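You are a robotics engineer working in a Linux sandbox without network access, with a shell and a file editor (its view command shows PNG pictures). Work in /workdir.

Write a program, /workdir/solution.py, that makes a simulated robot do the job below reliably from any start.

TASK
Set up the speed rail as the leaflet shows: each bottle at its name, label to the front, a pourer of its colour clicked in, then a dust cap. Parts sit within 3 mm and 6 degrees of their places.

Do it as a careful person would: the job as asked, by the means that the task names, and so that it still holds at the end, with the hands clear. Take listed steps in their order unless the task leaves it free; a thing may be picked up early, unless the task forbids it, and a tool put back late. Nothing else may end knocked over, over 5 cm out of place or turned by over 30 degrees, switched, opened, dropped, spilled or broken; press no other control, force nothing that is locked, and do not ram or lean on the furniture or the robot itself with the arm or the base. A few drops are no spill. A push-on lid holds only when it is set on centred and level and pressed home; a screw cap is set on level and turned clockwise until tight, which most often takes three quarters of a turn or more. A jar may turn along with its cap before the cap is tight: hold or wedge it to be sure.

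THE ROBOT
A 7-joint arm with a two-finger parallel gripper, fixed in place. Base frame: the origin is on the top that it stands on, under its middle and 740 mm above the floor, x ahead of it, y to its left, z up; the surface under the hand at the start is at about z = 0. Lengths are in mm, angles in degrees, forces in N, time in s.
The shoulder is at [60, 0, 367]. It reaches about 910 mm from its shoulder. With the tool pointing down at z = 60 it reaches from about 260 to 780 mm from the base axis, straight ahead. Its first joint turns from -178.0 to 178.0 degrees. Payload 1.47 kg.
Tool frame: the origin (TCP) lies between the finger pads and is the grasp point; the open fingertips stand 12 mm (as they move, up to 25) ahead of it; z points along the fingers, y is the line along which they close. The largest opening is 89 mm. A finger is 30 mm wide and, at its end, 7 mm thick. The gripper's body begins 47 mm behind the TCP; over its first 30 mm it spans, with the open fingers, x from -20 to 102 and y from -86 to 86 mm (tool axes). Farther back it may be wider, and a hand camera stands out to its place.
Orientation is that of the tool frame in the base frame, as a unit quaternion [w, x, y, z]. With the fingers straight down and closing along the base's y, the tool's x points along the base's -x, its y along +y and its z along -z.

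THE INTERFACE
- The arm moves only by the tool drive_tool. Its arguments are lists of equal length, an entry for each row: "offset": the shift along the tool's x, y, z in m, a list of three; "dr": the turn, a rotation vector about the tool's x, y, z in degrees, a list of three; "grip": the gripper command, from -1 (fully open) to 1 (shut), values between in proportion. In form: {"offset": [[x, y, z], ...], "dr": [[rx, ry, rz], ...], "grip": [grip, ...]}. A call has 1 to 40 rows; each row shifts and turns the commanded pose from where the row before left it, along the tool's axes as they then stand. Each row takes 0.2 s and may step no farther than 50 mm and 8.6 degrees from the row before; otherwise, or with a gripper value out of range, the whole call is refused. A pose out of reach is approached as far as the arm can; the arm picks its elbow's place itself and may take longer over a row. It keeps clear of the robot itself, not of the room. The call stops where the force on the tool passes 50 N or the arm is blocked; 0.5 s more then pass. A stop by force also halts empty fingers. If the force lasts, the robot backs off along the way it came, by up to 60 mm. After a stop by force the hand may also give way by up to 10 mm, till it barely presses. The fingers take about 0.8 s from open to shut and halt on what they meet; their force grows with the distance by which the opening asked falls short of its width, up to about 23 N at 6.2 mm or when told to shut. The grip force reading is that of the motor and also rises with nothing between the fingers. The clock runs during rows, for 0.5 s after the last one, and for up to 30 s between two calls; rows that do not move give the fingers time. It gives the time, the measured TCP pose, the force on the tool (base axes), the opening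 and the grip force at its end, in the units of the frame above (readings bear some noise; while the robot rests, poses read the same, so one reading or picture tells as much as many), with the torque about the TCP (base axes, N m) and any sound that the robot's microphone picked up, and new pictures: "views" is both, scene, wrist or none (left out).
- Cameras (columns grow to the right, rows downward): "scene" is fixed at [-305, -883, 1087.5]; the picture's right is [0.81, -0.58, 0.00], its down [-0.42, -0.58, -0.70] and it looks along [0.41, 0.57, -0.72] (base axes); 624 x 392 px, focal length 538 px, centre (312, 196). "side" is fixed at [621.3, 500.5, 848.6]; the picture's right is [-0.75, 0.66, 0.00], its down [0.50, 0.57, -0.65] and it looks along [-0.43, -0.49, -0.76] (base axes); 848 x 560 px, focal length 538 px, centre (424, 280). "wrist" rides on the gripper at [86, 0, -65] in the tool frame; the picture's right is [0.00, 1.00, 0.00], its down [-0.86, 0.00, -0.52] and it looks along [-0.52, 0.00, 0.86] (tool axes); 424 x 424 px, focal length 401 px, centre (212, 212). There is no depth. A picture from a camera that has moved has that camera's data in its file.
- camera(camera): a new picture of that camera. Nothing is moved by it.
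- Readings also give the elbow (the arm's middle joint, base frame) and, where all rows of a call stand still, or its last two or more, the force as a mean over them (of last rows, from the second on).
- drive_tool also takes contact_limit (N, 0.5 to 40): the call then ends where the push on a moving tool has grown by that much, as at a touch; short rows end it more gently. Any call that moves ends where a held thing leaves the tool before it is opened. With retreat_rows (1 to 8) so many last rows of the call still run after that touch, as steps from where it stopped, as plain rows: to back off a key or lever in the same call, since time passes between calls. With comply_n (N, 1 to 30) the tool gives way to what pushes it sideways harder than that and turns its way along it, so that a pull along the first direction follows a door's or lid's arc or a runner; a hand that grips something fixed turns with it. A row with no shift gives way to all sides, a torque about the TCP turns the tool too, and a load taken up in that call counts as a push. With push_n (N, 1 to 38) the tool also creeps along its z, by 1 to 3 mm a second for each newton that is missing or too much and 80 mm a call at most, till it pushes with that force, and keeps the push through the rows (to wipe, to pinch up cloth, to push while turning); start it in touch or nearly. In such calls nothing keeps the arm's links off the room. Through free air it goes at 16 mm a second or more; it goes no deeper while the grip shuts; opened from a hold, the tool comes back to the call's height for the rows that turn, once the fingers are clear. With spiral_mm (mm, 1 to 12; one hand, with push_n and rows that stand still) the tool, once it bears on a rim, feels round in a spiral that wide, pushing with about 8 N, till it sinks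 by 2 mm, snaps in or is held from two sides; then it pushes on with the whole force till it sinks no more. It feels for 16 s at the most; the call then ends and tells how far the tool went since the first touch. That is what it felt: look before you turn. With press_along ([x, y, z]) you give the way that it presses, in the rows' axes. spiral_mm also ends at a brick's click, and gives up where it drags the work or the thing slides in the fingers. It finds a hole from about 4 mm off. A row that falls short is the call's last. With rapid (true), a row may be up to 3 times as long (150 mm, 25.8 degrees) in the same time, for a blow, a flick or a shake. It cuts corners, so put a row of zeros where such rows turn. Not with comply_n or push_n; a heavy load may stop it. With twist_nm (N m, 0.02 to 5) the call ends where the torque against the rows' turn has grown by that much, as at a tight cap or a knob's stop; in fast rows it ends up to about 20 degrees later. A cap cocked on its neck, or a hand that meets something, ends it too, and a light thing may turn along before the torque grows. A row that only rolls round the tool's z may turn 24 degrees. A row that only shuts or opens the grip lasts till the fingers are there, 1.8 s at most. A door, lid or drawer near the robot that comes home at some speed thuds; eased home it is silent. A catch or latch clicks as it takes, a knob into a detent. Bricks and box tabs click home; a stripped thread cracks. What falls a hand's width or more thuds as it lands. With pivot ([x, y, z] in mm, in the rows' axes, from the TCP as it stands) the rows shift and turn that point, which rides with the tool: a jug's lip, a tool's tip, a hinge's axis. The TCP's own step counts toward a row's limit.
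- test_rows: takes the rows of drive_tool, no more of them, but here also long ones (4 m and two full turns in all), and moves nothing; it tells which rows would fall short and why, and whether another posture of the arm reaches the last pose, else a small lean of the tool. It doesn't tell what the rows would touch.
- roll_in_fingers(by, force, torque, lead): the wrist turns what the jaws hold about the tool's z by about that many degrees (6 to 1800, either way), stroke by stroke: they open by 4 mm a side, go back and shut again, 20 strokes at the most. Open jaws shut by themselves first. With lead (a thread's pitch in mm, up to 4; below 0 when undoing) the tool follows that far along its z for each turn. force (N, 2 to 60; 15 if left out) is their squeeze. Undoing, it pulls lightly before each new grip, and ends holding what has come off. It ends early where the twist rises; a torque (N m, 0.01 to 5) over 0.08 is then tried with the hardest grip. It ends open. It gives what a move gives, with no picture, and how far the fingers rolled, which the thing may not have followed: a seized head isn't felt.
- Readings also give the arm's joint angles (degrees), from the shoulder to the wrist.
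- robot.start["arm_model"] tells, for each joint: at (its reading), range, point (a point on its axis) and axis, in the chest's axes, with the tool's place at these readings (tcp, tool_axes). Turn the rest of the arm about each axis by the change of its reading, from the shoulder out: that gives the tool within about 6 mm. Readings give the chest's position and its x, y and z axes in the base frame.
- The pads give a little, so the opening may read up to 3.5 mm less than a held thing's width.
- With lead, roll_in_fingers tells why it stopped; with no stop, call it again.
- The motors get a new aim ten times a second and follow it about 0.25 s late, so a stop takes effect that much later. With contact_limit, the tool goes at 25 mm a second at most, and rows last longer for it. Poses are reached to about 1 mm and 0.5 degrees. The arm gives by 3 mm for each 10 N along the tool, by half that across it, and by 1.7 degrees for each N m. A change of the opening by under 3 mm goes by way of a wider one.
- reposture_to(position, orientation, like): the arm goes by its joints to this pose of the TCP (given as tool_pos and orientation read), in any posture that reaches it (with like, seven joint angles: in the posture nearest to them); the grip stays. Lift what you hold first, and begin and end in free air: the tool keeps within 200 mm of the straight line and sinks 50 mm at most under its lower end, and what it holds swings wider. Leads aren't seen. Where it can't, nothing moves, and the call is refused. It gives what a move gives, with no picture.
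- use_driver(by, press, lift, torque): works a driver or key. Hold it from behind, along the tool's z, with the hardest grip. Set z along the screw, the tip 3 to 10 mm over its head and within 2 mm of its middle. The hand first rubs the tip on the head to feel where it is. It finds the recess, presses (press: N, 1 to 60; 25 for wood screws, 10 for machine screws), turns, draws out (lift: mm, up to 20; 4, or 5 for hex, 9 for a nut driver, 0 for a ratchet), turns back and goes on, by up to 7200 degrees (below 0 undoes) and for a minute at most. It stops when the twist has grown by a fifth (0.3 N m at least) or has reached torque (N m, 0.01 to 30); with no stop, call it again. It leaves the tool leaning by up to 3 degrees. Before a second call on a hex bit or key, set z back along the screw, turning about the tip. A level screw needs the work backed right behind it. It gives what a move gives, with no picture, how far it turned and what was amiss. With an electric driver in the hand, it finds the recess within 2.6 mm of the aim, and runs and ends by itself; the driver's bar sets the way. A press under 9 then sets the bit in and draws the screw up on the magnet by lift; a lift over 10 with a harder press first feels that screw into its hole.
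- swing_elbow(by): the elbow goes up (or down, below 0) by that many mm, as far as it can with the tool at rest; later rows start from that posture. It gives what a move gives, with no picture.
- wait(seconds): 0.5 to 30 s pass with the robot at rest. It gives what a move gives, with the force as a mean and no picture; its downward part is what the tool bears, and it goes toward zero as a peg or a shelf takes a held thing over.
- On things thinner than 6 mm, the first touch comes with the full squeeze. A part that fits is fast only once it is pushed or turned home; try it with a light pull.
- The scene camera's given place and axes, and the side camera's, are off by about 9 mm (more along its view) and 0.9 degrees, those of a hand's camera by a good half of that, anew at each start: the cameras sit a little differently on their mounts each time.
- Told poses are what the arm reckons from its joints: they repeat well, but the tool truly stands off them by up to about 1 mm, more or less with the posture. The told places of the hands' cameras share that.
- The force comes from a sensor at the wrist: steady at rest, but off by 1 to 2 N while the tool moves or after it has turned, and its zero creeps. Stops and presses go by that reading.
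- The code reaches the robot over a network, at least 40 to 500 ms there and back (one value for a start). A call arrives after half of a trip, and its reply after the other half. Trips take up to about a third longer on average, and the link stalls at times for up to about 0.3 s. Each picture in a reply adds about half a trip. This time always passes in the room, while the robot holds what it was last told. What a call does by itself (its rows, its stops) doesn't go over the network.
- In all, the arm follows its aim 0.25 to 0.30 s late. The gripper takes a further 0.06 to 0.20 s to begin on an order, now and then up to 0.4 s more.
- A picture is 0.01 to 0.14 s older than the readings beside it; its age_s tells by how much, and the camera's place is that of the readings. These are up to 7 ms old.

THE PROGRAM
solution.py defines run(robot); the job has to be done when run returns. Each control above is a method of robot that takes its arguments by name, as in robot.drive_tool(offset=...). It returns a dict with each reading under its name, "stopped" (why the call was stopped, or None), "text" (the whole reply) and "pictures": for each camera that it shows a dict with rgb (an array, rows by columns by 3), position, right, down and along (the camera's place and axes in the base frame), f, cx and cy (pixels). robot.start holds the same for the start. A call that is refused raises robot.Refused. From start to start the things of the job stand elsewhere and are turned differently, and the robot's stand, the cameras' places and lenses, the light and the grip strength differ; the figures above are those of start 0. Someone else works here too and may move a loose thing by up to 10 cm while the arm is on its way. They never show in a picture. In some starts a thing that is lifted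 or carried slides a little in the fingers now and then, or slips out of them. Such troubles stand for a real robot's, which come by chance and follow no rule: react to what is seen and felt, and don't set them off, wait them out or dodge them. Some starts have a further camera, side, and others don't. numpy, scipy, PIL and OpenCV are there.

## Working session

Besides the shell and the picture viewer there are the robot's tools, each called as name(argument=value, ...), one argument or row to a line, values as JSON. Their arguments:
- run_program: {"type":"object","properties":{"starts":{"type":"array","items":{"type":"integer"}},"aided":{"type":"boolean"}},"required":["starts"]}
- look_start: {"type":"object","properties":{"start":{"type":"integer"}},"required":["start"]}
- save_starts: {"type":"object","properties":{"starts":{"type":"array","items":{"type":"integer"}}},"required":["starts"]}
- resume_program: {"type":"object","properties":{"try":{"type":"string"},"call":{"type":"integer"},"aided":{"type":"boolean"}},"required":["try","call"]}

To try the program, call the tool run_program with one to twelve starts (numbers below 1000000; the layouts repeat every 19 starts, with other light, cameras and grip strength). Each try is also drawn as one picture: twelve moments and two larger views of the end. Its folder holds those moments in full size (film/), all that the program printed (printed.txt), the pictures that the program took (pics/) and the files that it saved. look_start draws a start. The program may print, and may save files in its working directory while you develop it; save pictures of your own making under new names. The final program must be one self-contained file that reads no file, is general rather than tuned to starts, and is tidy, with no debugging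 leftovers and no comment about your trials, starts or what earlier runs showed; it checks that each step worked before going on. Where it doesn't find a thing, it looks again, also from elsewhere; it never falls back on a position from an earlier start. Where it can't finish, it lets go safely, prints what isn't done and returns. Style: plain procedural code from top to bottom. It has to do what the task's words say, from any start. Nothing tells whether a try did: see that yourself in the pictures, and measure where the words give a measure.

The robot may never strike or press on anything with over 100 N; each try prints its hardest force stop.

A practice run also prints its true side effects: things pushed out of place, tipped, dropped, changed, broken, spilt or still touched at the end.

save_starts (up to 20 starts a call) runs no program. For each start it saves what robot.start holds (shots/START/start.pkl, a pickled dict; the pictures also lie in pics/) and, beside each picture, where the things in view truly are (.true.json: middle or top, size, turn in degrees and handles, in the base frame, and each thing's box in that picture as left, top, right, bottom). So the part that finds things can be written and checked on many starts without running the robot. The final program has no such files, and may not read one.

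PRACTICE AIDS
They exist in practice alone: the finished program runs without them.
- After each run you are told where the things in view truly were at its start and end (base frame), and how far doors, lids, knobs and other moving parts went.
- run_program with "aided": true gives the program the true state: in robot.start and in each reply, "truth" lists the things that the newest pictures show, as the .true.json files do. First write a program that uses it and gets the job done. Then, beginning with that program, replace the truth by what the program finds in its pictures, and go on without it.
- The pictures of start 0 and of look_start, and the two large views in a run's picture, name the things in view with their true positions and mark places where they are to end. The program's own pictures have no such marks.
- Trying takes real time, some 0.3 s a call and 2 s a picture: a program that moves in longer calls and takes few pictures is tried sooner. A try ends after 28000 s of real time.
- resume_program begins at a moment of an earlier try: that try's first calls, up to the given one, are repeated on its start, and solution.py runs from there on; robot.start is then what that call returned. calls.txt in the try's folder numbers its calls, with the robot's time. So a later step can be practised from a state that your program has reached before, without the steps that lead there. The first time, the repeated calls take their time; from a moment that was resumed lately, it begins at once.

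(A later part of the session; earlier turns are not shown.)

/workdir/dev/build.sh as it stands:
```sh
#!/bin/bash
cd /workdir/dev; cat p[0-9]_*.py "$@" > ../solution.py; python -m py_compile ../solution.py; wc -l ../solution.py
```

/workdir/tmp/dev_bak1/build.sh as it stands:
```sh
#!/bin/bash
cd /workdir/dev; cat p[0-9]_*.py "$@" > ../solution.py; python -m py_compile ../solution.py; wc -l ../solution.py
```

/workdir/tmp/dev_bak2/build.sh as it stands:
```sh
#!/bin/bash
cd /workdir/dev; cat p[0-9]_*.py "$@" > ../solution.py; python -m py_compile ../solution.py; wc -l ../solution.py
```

```bash
cd /workdir; sed -n 300,560p dev/p3_steps.py; cat dev/hooks.py dev/drop2.py dev/off.py
```

```text
    load = into_tool(now, *hand['pose'])
    if abs(load['axis'][1]) < 0.7:
        load.update(foot=load['foot'] * [1, 0, 1], axis=unit(load['axis'] * [1, 0, 1]))
    set_opening(robot, 0)
    if abs(hand['width'] - width) > 4.5:
        raise RuntimeError(f"the fingers did not close on the {part['kind']}")
    room['loose'] = without(room['loose'], [part])
    hand.update(load=load, source=hand['pose'])


def let_go(robot):
    """Open the fingers and rise clear; gives the part as it was left."""
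    part, hand['load'] = held(), None
    set_opening(robot, hand['width'] + GAPE)
    shift_by(robot, 55 * UP, step=20)
    return part


def set_down(robot, place, rotation):
    travel(robot, place + 25 * UP, rotation)
    shift_by(robot, -32 * UP, step=2, contact_limit=4)
    return let_go(robot)


def shove(robot, part):
    """Push the part toward a free spot with the shut fingers; tells whether there is a stroke for that."""
    plan = plan_shove(part)
    if plan is None:
        return False
    place, rotation, shift = plan
    set_opening(robot, 0)
    travel(robot, place + 55 * UP, rotation)
    if shift_by(robot, -55 * UP, contact_limit=5) or hand['pose'][0][2] < place[2] + 3:
        shift_by(robot, UP)
        shift_by(robot, shift, contact_limit=10)
        shift_by(robot, -3 * unit(shift))
        part['foot'] = part['foot'] + 0.7 * at_height(hand['pose'][0] - place, 0)
    shift_by(robot, 55 * UP, step=20)
    return True


def hover(robot, well, heading, height):
    """Hold the load upright with its foot that high over its seat, and line the two up by a picture."""
    kind = hand['load']['kind']
    place, rotation = upright_poses(hand['load'], seat_of(kind, well) + height * UP, heading)
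    if not is_at(place, rotation, 40):
        travel(robot, place + 25 * UP, rotation)
    drive(robot, [(place, rotation)], step=12)
    view = take_view(robot, 150)
    doubt = 3 if abs(lean_for(hand['load']['axis'])) > 30 else 0.5 if kind == 'cap' else 1
    seen = refine(held(), [view], freedoms([doubt, 0.3, doubt], [0, doubt / 2, 0], hand['pose'][1]), 7)
    if seen['support'] > 0.55:
        hand['load'] = into_tool(seen, *hand['pose'])
    if kind != 'bottle':
        below = room['seated']['bottle' if kind == 'pourer' else 'pourer', well]
        seen = refine(below, [view], freedoms([1.5, 1.5, 0.05], [0, 0, 0]), 4)
        if seen['support'] > 0.55:
            below['foot'] = seen['foot']
    goal = upright_poses(hand['load'], seat_of(kind, well) + (height - 4) * UP, heading)
    drive(robot, [(goal[0] + hand['aim'][0] - hand['pose'][0], goal[1])])
    shift_by(robot, (goal[0] - hand['pose'][0]) * 0.7 - 2 * UP)


def above_seat():
    return held()['foot'][2] - SHAPES[hand['load']['kind']]['seat']


def lower_to(robot, height, force):
    """Lower the load's foot to that height over its seat, feeling for the opening if it lands on a rim."""
    if not shift_by(robot, (height - above_seat()) * UP, step=3, contact_limit=force) and above_seat() > max(height + 3, 10):
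        note(robot.drive_tool(offset=[[0, 0, 0]] * 3, dr=[[0, 0, 0]] * 3, grip=[1] * 3, push_n=8, spiral_mm=5,
                              press_along=(-hand['pose'][1][2]).tolist()))
        hand['aim'] = hand['pose']
        if above_seat() > height + 3:
            shift_by(robot, (height - above_seat()) * UP, step=3, contact_limit=force)
    return above_seat() < max(height, 0) + 6


def press_home(robot):
    """Press the pourer, harder each time, till it clicks or is down on its seat."""
    for force in (12, 20, 30):
        if 'snap' not in hand['heard']:
            shift_by(robot, -(above_seat() + force / 4) * UP, step=2, contact_limit=force)
    return 'snap' in hand['heard'] or -4 < above_seat() < 2


def insert(robot, well, heading):
    """Bring the load down to its seat, lining it up anew if it does not go in."""
    kind = hand['load']['kind']
    start, end, force = dict(bottle=(50, -5, 6), pourer=(31, 7, 4), cap=(46, -2, 3))[kind]
    for _ in range(3):
        hover(robot, well, heading, start)
        hand['heard'] = ''
        if lower_to(robot, end, force) and (kind != 'pourer' or press_home(robot)):
            return
        shift_by(robot, (start - above_seat()) * UP, step=8)
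    raise RuntimeError(f'the {kind} does not go in')


# ---------------------------------------------------------------- the steps

def carry_to_seat(robot, part, views, well):
    """Take the part straight to its seat; tells whether a grasp allows that."""
    kind, standing = part['kind'], tilt(part) < 30
    if kind == 'bottle' and standing:
        read_label(robot, part, views)
    ready = standing or kind == 'pourer' or (kind == 'cap' and point_closed_end_first(robot, part, views))
    plan = plan_transfer(part, well) if ready else None
    if plan is None or (times_tried(*plan[0]) and not standing):
        return False
    pose, width, heading = plan
    room['grasps'].append(pose)
    pick_up(robot, part, views, pose, width)
    shift_by(robot, 50 * UP, step=15)
    insert(robot, well, heading)
    part = room['seated'][kind, well] = dict(let_go(robot), foot=seat_of(kind, well), axis=UP, pressed=True)
    if kind == 'bottle':
        part['facing'] += heading - heading_of(pose[1])
    return True


def rearrange(robot, part, views):
    """Stand a lying bottle up, or lay a lying part where it is easier to grasp; tells whether a grasp allows that."""
    plan = plan_rearranging(part) if tilt(part) > 30 else None
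    if plan is None:
        return False
    pose, width, wider, stands = plan
    room['grasps'].append(pose)
    pick_up(robot, part, views, pose, width, wider)
    shift_by(robot, 60 * UP, step=15)
    room['loose'].append(set_down(robot, *plan_setting_down(stands)))
    return True


def bring_part(robot, part, views, well):
    """Get the part one step nearer to its seat, by a shove if no grasp serves; tells whether it could be got at."""
    failures = sum(span(place - middle(part)) < 70 for place, _ in room['grasps'])
    grasped = failures < 4 and (carry_to_seat(robot, part, views, well) or rearrange(robot, part, views))
    room['grasps'] = []
    return grasped or shove(robot, part) or failures >= 4


def is_seen(robot, part, well):
    """Whether a picture, from right here or else from either side, shows the part in its place."""
    length = SHAPES[part['kind']]['length']
    for aside in [None] * int(span(hand['pose'][0] - part['foot']) < 30) + [35, -35]:
        view = take_view(robot, 160) if aside is None else look_at(
            robot, part['foot'] + 0.7 * length * UP, 220 + length / 3, [room['rail'][2] + 90 + aside], 20, parts_in(well))
        if part['kind'] == 'cap':
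            if looks_black(part, view):
                return True
        else:
            seen = refine(part, [view], freedoms([0.3, 0.3, 2], [0, 0, 0]), 6)
            if seen['support'] > 0.55:
                part['proud'] = seen['foot'][2] - part['foot'][2]
                return True
    return False


def press_again(robot, pourer, well):
    plan = plan_transfer(pourer, well)
    if plan is None:
        raise RuntimeError("the hand can't get at the pourer")
    pick_up(robot, dict(pourer, foot=pourer['foot'] + pourer['proud'] * UP), [], *plan[:2])
    hand['heard'] = ''
    pourer['pressed'] = press_home(robot)
    let_go(robot)


def square_label(robot, well):
    """Turn the bottle in its well until its label faces the front; a pourer's collar is then grasped with its lip."""
    bottle, front = room['seated']['bottle', well], room['rail'][2] - 90
    topped = ('pourer', well) in room['seated']
    for _ in range(5):
        exact, facing = read_label(robot, bottle, []), bottle['facing']
        if exact and abs(wrap(facing - front)) < (4.2 if topped else 2.7):
            return True
        plan = plan_transfer(bottle, well, COLLAR_HOLD if topped else None)
        if plan is None or (topped and not exact):
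            break
        pose, width, heading = plan
        pick_up(robot, bottle, [], pose, width)
        first = heading_of(hand['pose'][1])
        swing = wrap(heading - front + 180) - wrap(first - front + 180)
        sweep = first + np.linspace(0, swing, 2 + int(abs(swing) / 6))
        drive(robot, zip(*upright_poses(hand['load'], seat_of('bottle', well) + 4 * UP, sweep)))
        shift_by(robot, -8 * UP, step=2, contact_limit=6)
        let_go(robot)
        bottle['facing'] += swing
        for part in parts_in(well):
            part['foot'] = at_height(seat_of('bottle', well), part['foot'][2])
    return False


def free_hand(robot):
    """After a setback: put back what is held, or failing that lower it till it rests; open the fingers and rise."""
    if hand['load']:
        room['stale'] = True
        with suppress(RuntimeError):
            shift_by(robot, 60 * UP, step=15)
            set_down(robot, *hand['source'])
    if hand['load']:
        hand['load'] = None
        shift_by(robot, -hand['pose'][0][2] * UP, step=5, contact_limit=5)
    set_opening(robot, min(max(hand['width'] + 8, 30), OPEN))
    shift_by(robot, 55 * UP, step=20)


def fit_part(robot, kind, well):
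    """Get this well's bottle, pourer or cap into place and see that it is, beginning anew after each setback."""
    room.update(grasps=[], strokes=[])
    for _ in range(14):
        try:
            part = room['seated'].get((kind, well))
            if part is None:
                part, views = locate(robot, kind, well)
                if part is None or not bring_part(robot, part, views, well):
                    print(f"{SYRUPS[well]} {kind}: the hand can't {'get at' if part else 'find'} it")
                    return False
            elif not is_seen(robot, part, well):
                del room['seated'][kind, well]
                room['stale'] = True
            elif kind == 'pourer' and (part['proud'] > 3 or not part['pressed']):
                press_again(robot, part, well)
            else:
                return square_label(robot, well)
        except (RuntimeError, robot.Refused) as setback:
            print(f'{SYRUPS[well]} {kind}: {setback}')
            # What slips out right over its seat may have fallen into place; the next look will tell.
            if not hand['load'] and span(hand['pose'][0] - seat_of(kind, well)) < 30:
                room['seated'].setdefault((kind, well), dict(
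                    kind=kind, colour=colour_of(kind, well), foot=seat_of(kind, well), axis=UP, pressed=False))
            free_hand(robot)
    return False


def run(robot):
    hand.clear()
    hand.update(grip=-1.0, load=None, heard='')
    room.update(mount=np.zeros(6), rail=None, leaflet=None, trays=[], loose=[], seated={}, stale=False)
    note(robot.start)
    shift_by(robot, UP * max(0, 400 - hand['pose'][0][2]))
    if not measure_room(robot):
        print('Nothing is done: the rail was not found.')
        return
    order, done = np.argsort(span(wells(room['rail']) - SHOULDER)).tolist(), []
    for kind in SHAPES:
        for well in order:
            fit_part(robot, kind, well)
        # A second round sees that all still holds, and tries once more where it does not.
        done += [(kind, well) for well in sorted(order) if fit_part(robot, kind, well)]
        order = [well for well in order if (kind, well) in room['seated']]
    shift_by(robot, UP * max(0, CRUISE_HEIGHT - hand['pose'][0][2]))
    undone = [f'{SYRUPS[well]} {kind}' for kind in SHAPES for well in range(6) if (kind, well) not in done]
    print('Not done: ' + ', '.join(undone) if undone else 'The speed rail is set up.')


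# ==== dev hooks
import pickle, builtins, time, traceback
_D = dict(n=0, clock=0, calls=0, depth=0)
def _log(*a):
    with open('log.txt', 'a') as f: builtins.print('%5.0f c%d' % (_D['clock'], _D['calls']), *a, file=f)
def print(*a): builtins.print(*a); _log('PRINT', *a)
def _fmt(x):
    if isinstance(x, dict) and 'foot' in x: return '%s %s %s t%.0f b%.0f s%.2f/%.2f' % (x['colour'], x['kind'], np.round(x['foot'], 1).tolist(), tilt(x), bearing(x['axis']), x.get('score', 0), x.get('support', 0))
    if isinstance(x, dict): return 'v%s' % x.get('n', '')
    if isinstance(x, np.ndarray): return 'h%.0f/l%.0f' % (wrap(heading_of(x)), lean_for(x[2])) if x.shape == (3, 3) else str(np.round(x, 1).tolist()) if x.size < 8 else '..'
    if isinstance(x, (list, tuple)): return '[' + ', '.join(map(_fmt, x)) + ']'
    if isinstance(x, (float, np.floating)): return '%.1f' % x
    return '' if hasattr(x, 'drive_tool') else str(x)
def _wrap(name, before=False):
    f = globals()[name]
    def g(*a, **k):
        if before: _log('>', name, _fmt(a))
        r = f(*a, **k)
        if not before: _log(name, _fmt(a), '->', _fmt(r))
        return r
    globals()[name] = g
for _n in ('locate', 'read_label', 'plan_transfer', 'plan_rearranging', 'plan_shove', 'is_seen', 'press_home', 'lower_to', 'let_go'): _wrap(_n)
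for _n in ('fit_part', 'straighten_arm', 'set_down', 'press_again', 'survey', 'shove'): _wrap(_n, True)
_refine = refine
def refine(part, views, ways, slack=5.0):
    r = _refine(part, views, ways, slack)
    import sys
    who = sys._getframe(1).f_code.co_name
    if who != 'settle': _log('  refine', who, _fmt(views), _fmt(r), 'moved', _fmt(r['foot'] - part['foot']))
    return r
_list = list_parts
def list_parts(views):
    _list(views); _log('parts', _fmt(room['loose']))
_note = note
def note(reply):
    _D['clock'] = reply['clock']; _D['calls'] += 1
    off = np.linalg.norm(np.array(reply['tool_pos']) - hand['aim'][0]) if 'aim' in hand else 0
    if reply['stopped'] or reply.get('heard') or off > 2.5 or 'out of reach' in reply['text']:
        _log('  !', reply['tool_pos'], 'off %.1f' % off, [int(q) for q in reply['joint angles']], reply['contact_force'], 'w', reply['grip_width'], (reply['stopped'] or '')[:70], reply.get('heard') or '', 'REACH' * ('out of reach' in reply['text']))
    return _note(reply)
def take_view(robot, distance):
    r = robot.camera(camera='wrist'); _D['n'] += 1; _D['calls'] += 1
    import sys
    tag = sys._getframe(1).f_code.co_name
    pickle.dump(dict(pic=r['pictures']['wrist'], p=hand['pose'][0], R=hand['pose'][1], q=hand['joints'], w=hand['width'], truth=r.get('truth'), tag=tag, dist=distance, load=hand['load'], call=_D['calls'],
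                     room={k: v for k, v in room.items() if k != 'views'}), open('shot%03d.pkl' % _D['n'], 'wb'))
    return dict(make_view(r['pictures']['wrist'], *hand['pose'], hand['width'], distance), n=_D['n'])
_cross = cross_over
def cross_over(robot, place, rotation):
    q = hand['joints']; r = _cross(robot, place, rotation)
    if not r or is_twisted(): _log('  CROSS', r, _fmt([q, place, rotation, hand['joints']]))
    return r


# ==== dev only: let every part go once, at a random point of its carry, to practise the recovery
_follow, _fit, _R = follow_route, fit_part, dict(done=set())
def fit_part(robot, kind, well):
    if (kind, well) in _R['done'] and (kind, well) in room['seated']: return True
    _R['job'] = kind, well
    return _fit(robot, kind, well)
_square = square_label
def square_label(robot, well): return ('pourer', well) in room['seated'] or _square(robot, well)
def follow_route(robot, place, rotation):
    rng = _R.setdefault('rng', np.random.default_rng(int(robot.start['pictures']['wrist']['rgb'].sum())))
    if hand['load'] and _R['job'] not in _R['done']:
        _R['done'].add(_R['job'])
        if rng.random() < dict(bottle=0.5, pourer=0.8, cap=0.8)[hand['load']['kind']]:
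            poses = route(place, rotation); k = int(rng.integers(len(poses) // 5, len(poses) - 1))
            _follow(robot, *poses[k])
            class Proxy:
                def drive_tool(self, offset, dr, grip, **o):
                    return robot.drive_tool(offset=offset, dr=dr, grip=[float(1 - 2 * (hand['width'] + 9) / OPEN)] * len(grip), **o)
            kind, hand['load'] = hand['load']['kind'], None
            drive(Proxy(), poses[k + 1:k + 4])
            hand['grip'] = 0.123; room['stale'] = True
            _log('INJECT', kind, _fmt(hand['pose'][0]))
            raise RuntimeError('drop')
    return _follow(robot, place, rotation)
_print = print
def print(*a): (_log if str(a[0]).endswith('drop') else _print)(*a)
import numpy as np, pickle, glob, cv2, sys, time, os
exec(''.join(open(f).read() for f in sorted(glob.glob('/workdir/dev/p[0-9]_*.py'))))
RUNS = sorted(glob.glob('/workdir/runs/00[89]_*/')); DROPS = sorted(glob.glob('/workdir/runs/010_*/'))
np.set_printoptions(suppress=True, linewidth=200, precision=2)
def load(d, pref=None):
    out = []
    for f in sorted(glob.glob(d + 'shot*.pkl')):
        s = pickle.load(open(f, 'rb')); s['n'] = int(f[-7:-4])
        if pref is None or s['tag'].startswith(pref): out.append(s)
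    return out
def mk(s): return dict(make_view(s['pic'], s['p'], s['R'], s['w'], s.get('dist') or dict(survey=590, again=590, look=230, pre=170, fallen=400, close=290).get(s['tag'].split()[0], 300)), s=s)
def tr(s, name): return [x for x in s['truth'] if name in x['name']]
def setup(d): room.update(pickle.load(open('/workdir/tmp/R.pkl', 'rb'))[d])
def crop(v, parts, c, half=60, out=300):
    uv = project(v, c); sc = out / (2 * half)
    im = (255 * np.clip(v['rgb'] / room['white'] * 0.8, 0, 1) ** 0.7).astype(np.uint8)[..., ::-1]
    im = cv2.warpAffine(im, np.array([[sc, 0, out / 2 - sc * uv[0]], [0, sc, out / 2 - sc * uv[1]]]), (out, out), flags=cv2.INTER_CUBIC)
    for p, col in zip(parts, [(255, 0, 255), (0, 255, 0), (255, 255, 0)]):
        for q in project(v, outline(p, camera_pose(v)[0])[0]): cv2.circle(im, tuple(np.round(((q - uv) * sc + out / 2) * 16).astype(int)), 16, col, -1, cv2.LINE_AA, 4)
    return np.ascontiguousarray(im[::-1, ::-1])
def mont(ims, cols):
    ims = list(ims)
    while len(ims) % cols: ims.append(ims[0] * 0)
    cv2.imwrite('/workdir/tmp/m.png', np.vstack([np.hstack(ims[i:i + cols]) for i in range(0, len(ims), cols)]))
def name(kind, col): return 'cap' if kind == 'cap' else col + ' pourer' if kind == 'pourer' else SYRUPS[COLOURS.index(col)] + ' syrup'
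H = dict(bottle=156, pourer=66, cap=41)
def tpart(t, kind, col): return dict(kind=kind, colour=col, foot=np.array(t['centre']) - UP * H[kind] / 2, axis=UP)
```

```bash
cd /workdir; dev/build.sh; ls runs | grep 024; for s in 56 58 59; do echo == $s; grep -n "PRINT\|INJECT\|plan_shove" runs/024_start$s/log.txt | cut -c1-160; done
```

```text
1470 ../solution.py
024_start53
024_start54
024_start55
024_start56
024_start58
024_start59
== 56
125:  191 c116 INJECT bottle [234.6, 63.1, 241.5]
165:  403 c249 INJECT bottle [300.8, 210.1, 352.3]
195:  553 c340 INJECT bottle [357.0, -165.2, 352.1]
273:  738 c452 INJECT bottle [249.0, 278.2, 239.8]
683:  872 c525 PRINT cola bottle: the hand can't find it
1134: 1013 c597 PRINT cola bottle: the hand can't find it
1231: 1079 c634 INJECT pourer [383.8, -104.7, 226.7]
1348: 1239 c720 INJECT pourer [449.6, 151.4, 230.2]
1464: 1390 c812 INJECT pourer [235.0, 63.0, 238.9]
1565: 1453 c850 PRINT lime pourer: the fingers did not close on the pourer
1590: 1569 c923 INJECT pourer [299.3, 243.0, 233.7]
1998: 1646 c975 PRINT berry pourer: the hand can't find it
2003: 1686 c993 INJECT pourer [244.1, 206.5, 239.4]
2436: 1883 c1120 PRINT berry pourer: the hand can't find it
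2667: 1995 c1183 INJECT cap [376.2, -124.9, 237.9]
3046: 2231 c1335 INJECT cap [308.2, -83.9, 274.1]
3929: 2718 c1645 PRINT lime cap: the cap slipped out of the fingers
4766: 3200 c1948 PRINT orange cap: the hand can't find it
5041: 3324 c2022 PRINT orange cap: the hand can't find it
5042: 3326 c2023 PRINT Not done: cola bottle, cola pourer, berry pourer, cola cap, orange cap, berry cap
== 58
232:  111 c53 INJECT bottle [346.7, -48.2, 352.2]
369:  368 c210 INJECT bottle [213.8, 68.6, 239.7]
547:  770 c469 INJECT pourer [206.9, -75.9, 238.1]
632:  943 c583 INJECT pourer [278.1, 73.4, 226.4]
653: 1038 c645 INJECT pourer [215.2, 142.0, 240.5]
699: 1160 c737 PRINT berry pourer: the fingers did not close on the pourer
704: 1184 c753 PRINT berry pourer: the fingers did not close on the pourer
710: 1208 c768 PRINT berry pourer: the hand met something on its way down to the pourer
715: 1233 c784 PRINT berry pourer: the fingers did not close on the pourer
718: 1244 c793 plan_shove [red pourer [426.0, 77.5, 14.0] t89 b100 s0.90/0.79] -> [[414.2, 66.4, 37.2], h-30/l-30, [-29.0, 157.4, 0.0]]
786: 1386 c881 INJECT pourer [260.5, 270.8, 211.9]
851: 1492 c951 INJECT pourer [299.5, 241.2, 219.6]
901: 1717 c1093 INJECT cap [338.3, 219.2, 206.4]
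920: 1804 c1155 INJECT cap [289.4, 357.4, 177.2]
939: 1905 c1225 INJECT cap [251.5, 228.7, 257.7]
1229: 2101 c1368 PRINT cola cap: the hand can't find it
1372: 2176 c1423 PRINT cola cap: the hand can't find it
1373: 2180 c1424 PRINT Not done: cola cap
== 59
407:  116 c53 INJECT bottle [262.1, -81.9, 348.4]
679:  173 c79 plan_shove [yellow bottle [396.4, -30.7, 25.4] t92 b93 s0.84/0.80] -> [[402.3, 155.2, 45.9], h120/l30, [-20.1, -158.7, 0.0]]
684:  205 c98 plan_shove [yellow bottle [393.9, -74.2, 25.9] t92 b94 s0.86/0.78] -> [[406.3, 93.0, 46.0], h105/l30, [-42.9, -154.1, 0.0]]
689:  234 c116 plan_shove [yellow bottle [397.2, -76.9, 25.3] t92 b98 s0.91/0.77] -> [[373.0, 112.2, 44.5], h-165/l-10, [7.2, -49.5, 0.0]]
693:  270 c136 plan_shove [yellow bottle [403.1, -108.2, 26.0] t92 b99 s0.88/0.75] -> [[373.0, 84.9, 46.7], h-45/l-30, [7.6, -49.4, 0.0]]
699:  301 c155 plan_shove [yellow bottle [406.4, -136.6, 25.9] t92 b98 s0.86/0.72] -> None
700:  301 c155 PRINT lemon bottle: the hand can't get at it
707:  331 c175 INJECT bottle [211.2, -4.7, 240.6]
994:  585 c347 INJECT bottle [291.9, 272.0, 239.7]
1031:  767 c461 plan_shove [yellow bottle [406.5, -136.6, 25.9] t92 b98 s0.92/0.79] -> [[378.5, 54.8, 47.1], h-60/l-30, [22.8, -158.4, 0.0]]
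1058:  913 c553 INJECT pourer [411.9, 92.3, 242.0]
1079: 1016 c618 INJECT pourer [374.2, -129.3, 188.3]
1114: 1158 c712 INJECT pourer [302.4, 261.8, 233.7]
1181: 1259 c779 INJECT pourer [343.6, 341.9, 174.8]
1255: 1391 c866 INJECT pourer [375.4, -126.8, 153.1]
1339: 1560 c979 INJECT cap [340.8, -190.8, 197.8]
1358: 1648 c1043 INJECT cap [338.7, 194.3, 256.6]
1483: 1842 c1186 INJECT cap [315.0, 498.7, 124.7]
1641: 2019 c1318 PRINT cola cap: the hand can't find it
1783: 2099 c1379 PRINT cola cap: the hand can't find it
1784: 2103 c1380 PRINT Not done: cola cap
```

```bash
cd /workdir; tail -40 runs/024_start58/log.txt | cut -c1-260; ls runs/024_start58 | grep -v shot; ls runs/024_start58/shot* | wc -l
```

```text
 2176 c1423   refine fit_leaning [v344, v345] black cap [263.8, 207.7, 13.8] t104 b-2 s0.52/0.42 moved [-1.7, 3.4, -3.5]
 2176 c1423   refine fit_leaning [v344, v345] black cap [262.4, 205.7, 6.9] t104 b-1 s0.52/0.53 moved [-2.1, -3.0, -4.8]
 2176 c1423   refine fit_leaning [v344, v345] black cap [266.9, 208.5, 12.5] t124 b-14 s0.46/0.42 moved [-0.4, -1.7, -3.8]
 2176 c1423   refine fit_leaning [v344, v345] black cap [261.7, 198.7, -2.6] t94 b3 s0.37/0.42 moved [-1.6, -5.4, -10.9]
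 2176 c1423   refine fit_leaning [v344, v345] black cap [263.8, 213.5, 2.3] t106 b-20 s0.42/0.42 moved [-0.6, 5.1, -8.1]
 2176 c1423   refine fit_leaning [v344, v345] black cap [265.7, 199.8, 7.1] t83 b12 s0.46/0.39 moved [3.0, -0.9, -0.3]
 2176 c1423   refine fit_leaning [v344, v345] black cap [266.1, 202.8, 9.5] t125 b-5 s0.40/0.42 moved [-0.0, -5.0, -6.8]
 2176 c1423   refine fit_leaning [v344, v345] black cap [266.4, 206.2, 9.6] t77 b7 s0.43/0.35 moved [2.4, 2.6, 2.5]
 2176 c1423   refine fit_leaning [v344, v345] black cap [300.9, 205.1, -2.4] t73 b179 s0.51/0.53 moved [-2.1, 0.7, -1.4]
 2176 c1423   refine fit_leaning [v344, v345] black cap [300.6, 202.3, -10.0] t74 b-175 s0.41/0.43 moved [-3.2, -1.5, -7.7]
 2176 c1423   refine fit_leaning [v344, v345] black cap [301.8, 205.6, -3.8] t81 b-178 s0.48/0.41 moved [-2.7, -1.4, -10.3]
 2176 c1423   refine fit_leaning [v344, v345] black cap [300.3, 201.5, -10.0] t75 b-175 s0.41/0.40 moved [-1.5, -2.4, -3.4]
 2176 c1423   refine fit_leaning [v344, v345] black cap [301.8, 205.8, 0.4] t77 b180 s0.49/0.50 moved [-1.4, 1.4, 0.7]
 2176 c1423   refine fit_leaning [v344, v345] black cap [300.0, 201.1, -4.4] t73 b175 s0.50/0.45 moved [-2.7, -1.1, -2.5]
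 2176 c1423   refine fit_leaning [v344, v345] black cap [299.1, 199.8, -12.3] t73 b178 s0.42/0.35 moved [-1.9, -3.1, -7.7]
 2176 c1423   refine fit_leaning [v344, v345] black cap [300.2, 200.7, -11.4] t73 b-175 s0.39/0.43 moved [-1.6, -2.2, -9.8]
 2176 c1423   refine fit_leaning [v344, v345] black cap [301.3, 205.3, -1.3] t76 b179 s0.50/0.49 moved [-2.2, 1.3, -1.4]
 2176 c1423   refine fit_leaning [v344, v345] black cap [298.9, 200.0, -9.1] t54 b164 s0.52/0.36 moved [-1.9, -1.6, -3.4]
 2176 c1423   refine fit_leaning [v344, v345] black cap [303.3, 208.7, 4.8] t82 b-175 s0.49/0.45 moved [-0.8, 1.1, -1.3]
 2176 c1423   refine fit_leaning [v344, v345] black cap [300.1, 201.2, -7.1] t78 b179 s0.44/0.47 moved [-2.4, -2.0, -3.4]
 2176 c1423   refine fit_leaning [v344, v345] black cap [302.9, 205.4, 14.7] t99 b-174 s0.41/0.34 moved [0.2, -3.0, 3.2]
 2176 c1423   refine fit_leaning [v344, v345] black cap [298.7, 199.8, -12.2] t56 b169 s0.49/0.37 moved [-3.0, -3.0, -8.7]
 2176 c1423   refine fit_leaning [v344, v345] black cap [302.7, 210.8, 14.5] t103 b-170 s0.52/0.38 moved [-1.2, -0.3, 1.5]
 2176 c1423   refine fit_leaning [v344, v345] black cap [259.5, 204.4, -5.2] t103 b-1 s0.31/0.55 moved [-2.9, -1.4, -12.1]
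 2176 c1423   refine fit_leaning [v344, v345] black cap [301.7, 205.7, -0.0] t77 b-180 s0.49/0.54 moved [0.8, 0.6, 2.4]
 2176 c1423   refine fit_leaning [v344, v345] black cap [259.6, 204.3, -5.0] t103 b-1 s0.31/0.55 moved [-2.9, -1.5, -12.5]
 2176 c1423   refine fit_leaning [v344, v345] black cap [301.7, 205.7, 0.1] t77 b-180 s0.49/0.53 moved [0.4, 0.4, 1.4]
 2176 c1423   refine fit_leaning [v344, v345] black cap [259.6, 204.3, -5.0] t103 b-1 s0.32/0.55 moved [-2.9, -1.3, -12.8]
 2176 c1423   refine fit_leaning [v344, v345] black cap [299.4, 201.3, -10.1] t77 b180 s0.43/0.40 moved [-2.7, -3.7, -6.9]
 2176 c1423   refine fit_leaning [v344, v345] black cap [262.4, 205.8, 6.9] t104 b-1 s0.52/0.54 moved [0.6, 0.2, -2.9]
 2176 c1423   refine fit_leaning [v344, v345] black cap [301.1, 205.2, -2.0] t74 b180 s0.51/0.56 moved [-1.2, -0.3, 0.2]
 2176 c1423   refine fit_leaning [v344, v345] black cap [260.2, 204.3, -2.5] t104 b-1 s0.38/0.50 moved [-1.4, -1.9, -11.2]
 2176 c1423   refine fit_leaning [v344, v345] black cap [301.0, 205.0, -2.4] t74 b179 s0.51/0.54 moved [-1.4, -0.4, -0.5]
 2176 c1423   refine fit_leaning [v344, v345] black cap [301.4, 205.4, -0.9] t76 b-180 s0.50/0.51 moved [0.3, 0.3, 1.2]
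 2176 c1423   refine fit_leaning [v344, v345] black cap [259.5, 204.3, -5.2] t103 b-1 s0.31/0.55 moved [-2.9, -1.5, -12.1]
 2176 c1423   refine fit_leaning [v344, v345] black cap [262.5, 205.8, 7.0] t105 b-1 s0.52/0.53 moved [0.9, 0.5, -2.1]
 2176 c1423   refine fit_leaning [v344, v345] black cap [300.1, 203.9, -7.1] t79 b179 s0.46/0.43 moved [-2.0, -1.3, -3.9]
 2176 c1423 locate [, cap, 0] -> [None, []]
 2176 c1423 PRINT cola cap: the hand can't find it
 2180 c1424 PRINT Not done: cola cap
calls.txt
film
film.png
log.txt
pics
printed.txt
solution.py
345
```

```bash
cd /workdir; for s in 58 59; do echo == $s; grep -v fit_leaning runs/024_start$s/log.txt | tail -32 | cut -c1-300; done; cat dev/shots.py
```

```text
== 58
 1971 c1274 locate [, cap, 1] -> [black cap [435.1, 183.0, 10.0] t90 b158 s0.68/0.99, [v284, v285]]
 1976 c1278 plan_transfer [black cap [435.1, 183.0, 10.0] t90 b158 s0.68/0.99, 1] -> [[[413.0, 192.1, 32.1], h-22/l-27], 18.5, -2.1]
 1990 c1286   refine pick_up [v287] black cap [435.2, 182.9, 10.0] t90 b158 s0.75/0.97 moved [0.0, -0.0, -0.0]
 2002 c1294   refine hover [v288] black cap [217.2, 211.6, 219.6] t1 b-6 s0.21/0.96 moved [-2.2, -0.1, -0.1]
 2002 c1294   refine hover [v288] orange pourer [219.8, 211.8, 142.0] t0 b0 s0.82/0.94 moved [0.0, -0.1, 0.0]
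 2008 c1297   ! [243.8, 210.9, 200.3] off 3.1 [16, 19, 10, 126, 22, 89, 18] [-0.2, -0.5, 2.0] w 18.8 stopped in row 15: the force on the tool changed by as much as was ask  
 2008 c1297 lower_to [, -2, 3] -> True
 2010 c1299 let_go [] -> black cap [220.3, 211.6, 175.1] t0 b-7 s0.21/0.96
 2010 c1300 is_seen [, black cap [219.8, 211.8, 174.0] t0 b0 s0.21/0.96, 1] -> True
 2010 c1300 > fit_part [, cap, 0]
 2010 c1300 > survey [, 0]
 2025 c1314   CROSS False [[-40.7, -41.5, -0.9, 130.9, -0.9, 62.6, 0.6], [186.5, -347.7, 520.0], h-70/l-28, [-40.7, -41.5, -0.9, 130.9, -0.9, 62.6, 0.6]]
 2029 c1318 parts [black cap [270.1, 183.4, 10.6] t95 b44 s0.53/0.87]
 2049 c1329 > survey [, 1]
 2071 c1346 parts []
 2071 c1346 > survey [, 2]
 2077 c1348   CROSS False [[-101.9, -36.6, -7.1, 142.4, -8.9, 32.3, 6.3], [121.2, -435.7, 480.0], h-82/l-42, [-101.9, -36.6, -7.1, 142.4, -8.9, 32.3, 6.3]]
 2090 c1362 parts [black cap [272.4, 183.3, 15.1] t106 b46 s0.67/0.94]
 2101 c1368 locate [, cap, 0] -> [None, []]
 2101 c1368 PRINT cola cap: the hand can't find it
 2101 c1368 > fit_part [, cap, 0]
 2101 c1368 > survey [, 0]
 2117 c1381   CROSS False [[-40.9, -41.7, -0.8, 131.0, -0.8, 62.6, 0.4], [186.5, -347.7, 520.0], h-70/l-28, [-40.9, -41.7, -0.8, 131.0, -0.8, 62.6, 0.4]]
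 2122 c1385 parts []
 2122 c1385 > survey [, 1]
 2142 c1401 parts []
 2142 c1401 > survey [, 2]
 2158 c1413   CROSS False [[-53.2, -36.6, -0.7, 142.7, -0.8, 32.0, 0.8], [121.2, -435.7, 480.0], h-82/l-42, [-53.2, -36.6, -0.7, 142.7, -0.8, 32.0, 0.8]]
 2163 c1417 parts [black cap [273.1, 184.5, 9.9] t91 b46 s0.63/0.75]
 2176 c1423 locate [, cap, 0] -> [None, []]
 2176 c1423 PRINT cola cap: the hand can't find it
 2180 c1424 PRINT Not done: cola cap
== 59
 1892 c1229 parts [black cap [355.9, 480.5, 20.6] t91 b134 s0.77/0.89]
 1905 c1235 locate [, cap, 1] -> [black cap [355.8, 479.7, 19.3] t88 b133 s0.67/0.92, [v289, v290]]
 1908 c1237 plan_transfer [black cap [327.9, 509.7, 21.0] t92 b-47 s0.67/0.92, 1] -> [[[346.8, 489.4, 42.1], h133/l-36], 18.5, -16.4]
 1918 c1243   refine pick_up [v292] black cap [329.3, 509.2, 21.0] t92 b-47 s0.65/0.93 moved [1.3, -0.5, 0.0]
 1936 c1254   refine hover [v293] black cap [271.2, 202.5, 219.4] t2 b-13 s0.00/1.00 moved [-0.4, -0.0, -0.2]
 1936 c1254   refine hover [v293] orange pourer [272.8, 202.9, 142.0] t0 b0 s0.81/0.94 moved [0.6, 0.5, 0.0]
 1942 c1257   ! [292.9, 197.8, 201.4] off 1.5 [18, 15, 0, 127, 27, 84, 20] [-0.1, -0.7, 0.8] w 18.8 stopped in row 14: the force on the tool changed by as much as was ask  
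 1942 c1257 lower_to [, -2, 3] -> True
 1944 c1259 let_go [] -> black cap [272.8, 203.6, 174.1] t0 b-18 s0.00/1.00
 1944 c1260 is_seen [, black cap [272.8, 202.9, 174.0] t0 b0 s0.00/1.00, 1] -> True
 1944 c1260 > fit_part [, cap, 0]
 1944 c1260 > survey [, 0]
 1959 c1274   CROSS False [[-40.8, -41.6, -0.9, 131.0, -0.6, 62.5, 0.6], [186.5, -347.7, 520.0], h-70/l-28, [-40.8, -41.6, -0.9, 131.0, -0.6, 62.5, 0.6]]
 1963 c1278 parts []
 1963 c1278 > survey [, 1]
 1981 c1295 parts []
 1981 c1295 > survey [, 2]
 1997 c1307   CROSS False [[-52.9, -36.7, -1.0, 142.9, -0.7, 31.6, 0.4], [121.2, -435.7, 480.0], h-82/l-42, [-52.9, -36.7, -1.0, 142.9, -0.7, 31.6, 0.4]]
 2001 c1311 parts [black cap [92.7, 777.7, 35.2] t60 b91 s0.66/0.70]
 2019 c1318 locate [, cap, 0] -> [None, []]
 2019 c1318 PRINT cola cap: the hand can't find it
 2019 c1318 > fit_part [, cap, 0]
 2019 c1318 > survey [, 0]
 2032 c1331   CROSS False [[-40.9, -41.6, -0.8, 131.0, -0.7, 62.6, 0.5], [186.5, -347.7, 520.0], h-70/l-28, [-40.9, -41.6, -0.8, 131.0, -0.7, 62.6, 0.5]]
 2037 c1335 parts [black cap [372.7, 247.5, 9.5] t90 b162 s0.55/0.75]
 2048 c1340 > survey [, 1]
 2071 c1358 parts []
 2071 c1358 > survey [, 2]
 2089 c1374 parts [black cap [373.1, 247.0, 9.8] t89 b160 s0.54/0.82]
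 2099 c1379 locate [, cap, 0] -> [None, []]
 2099 c1379 PRINT cola cap: the hand can't find it
 2103 c1380 PRINT Not done: cola cap
import sys, glob, pickle, numpy as np, cv2
# usage: shots.py rundir cols scale [numbers...]
d, cols, sc = sys.argv[1], int(sys.argv[2]), float(sys.argv[3])
d = sorted(glob.glob('runs/*/'))[-1] if d == 'last' else glob.glob('runs/%s*/' % d)[0]
fs = [d + 'shot%03d.pkl' % int(n) for n in sys.argv[4:]] or sorted(glob.glob(d + 'shot*.pkl'))
ims = []
for f in fs:
    s = pickle.load(open(f, 'rb')); c = s['pic']; im = c['rgb'][..., ::-1]
    if im.shape[0] != 424:
        v = s['p'] - c['position']; z = v @ c['along']; u0 = int(c['cx'] + c['f'] * (v @ c['right']) / z); v0 = int(c['cy'] + c['f'] * (v @ c['down']) / z)
        im = cv2.resize(cv2.getRectSubPix(np.ascontiguousarray(im), (160, 160), (u0, v0)), (424, 424), interpolation=cv2.INTER_CUBIC)
    else:
        im = np.clip(im * (215 / np.percentile(im, 97)), 0, 255).astype(np.uint8)[::-1, ::-1]
    im = cv2.resize(np.ascontiguousarray(im), None, fx=sc, fy=sc, interpolation=cv2.INTER_CUBIC if sc > 1 else cv2.INTER_AREA)
    cv2.putText(im, f[-7:-4] + ' ' + s['tag'], (3, 14), 0, 0.5, (0, 255, 255), 1); ims.append(im)
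while len(ims) % cols: ims.append(np.zeros_like(ims[0]))
cv2.imwrite('tmp/m.png', np.vstack([np.hstack(ims[r:r + cols]) for r in range(0, len(ims), cols)]))
```

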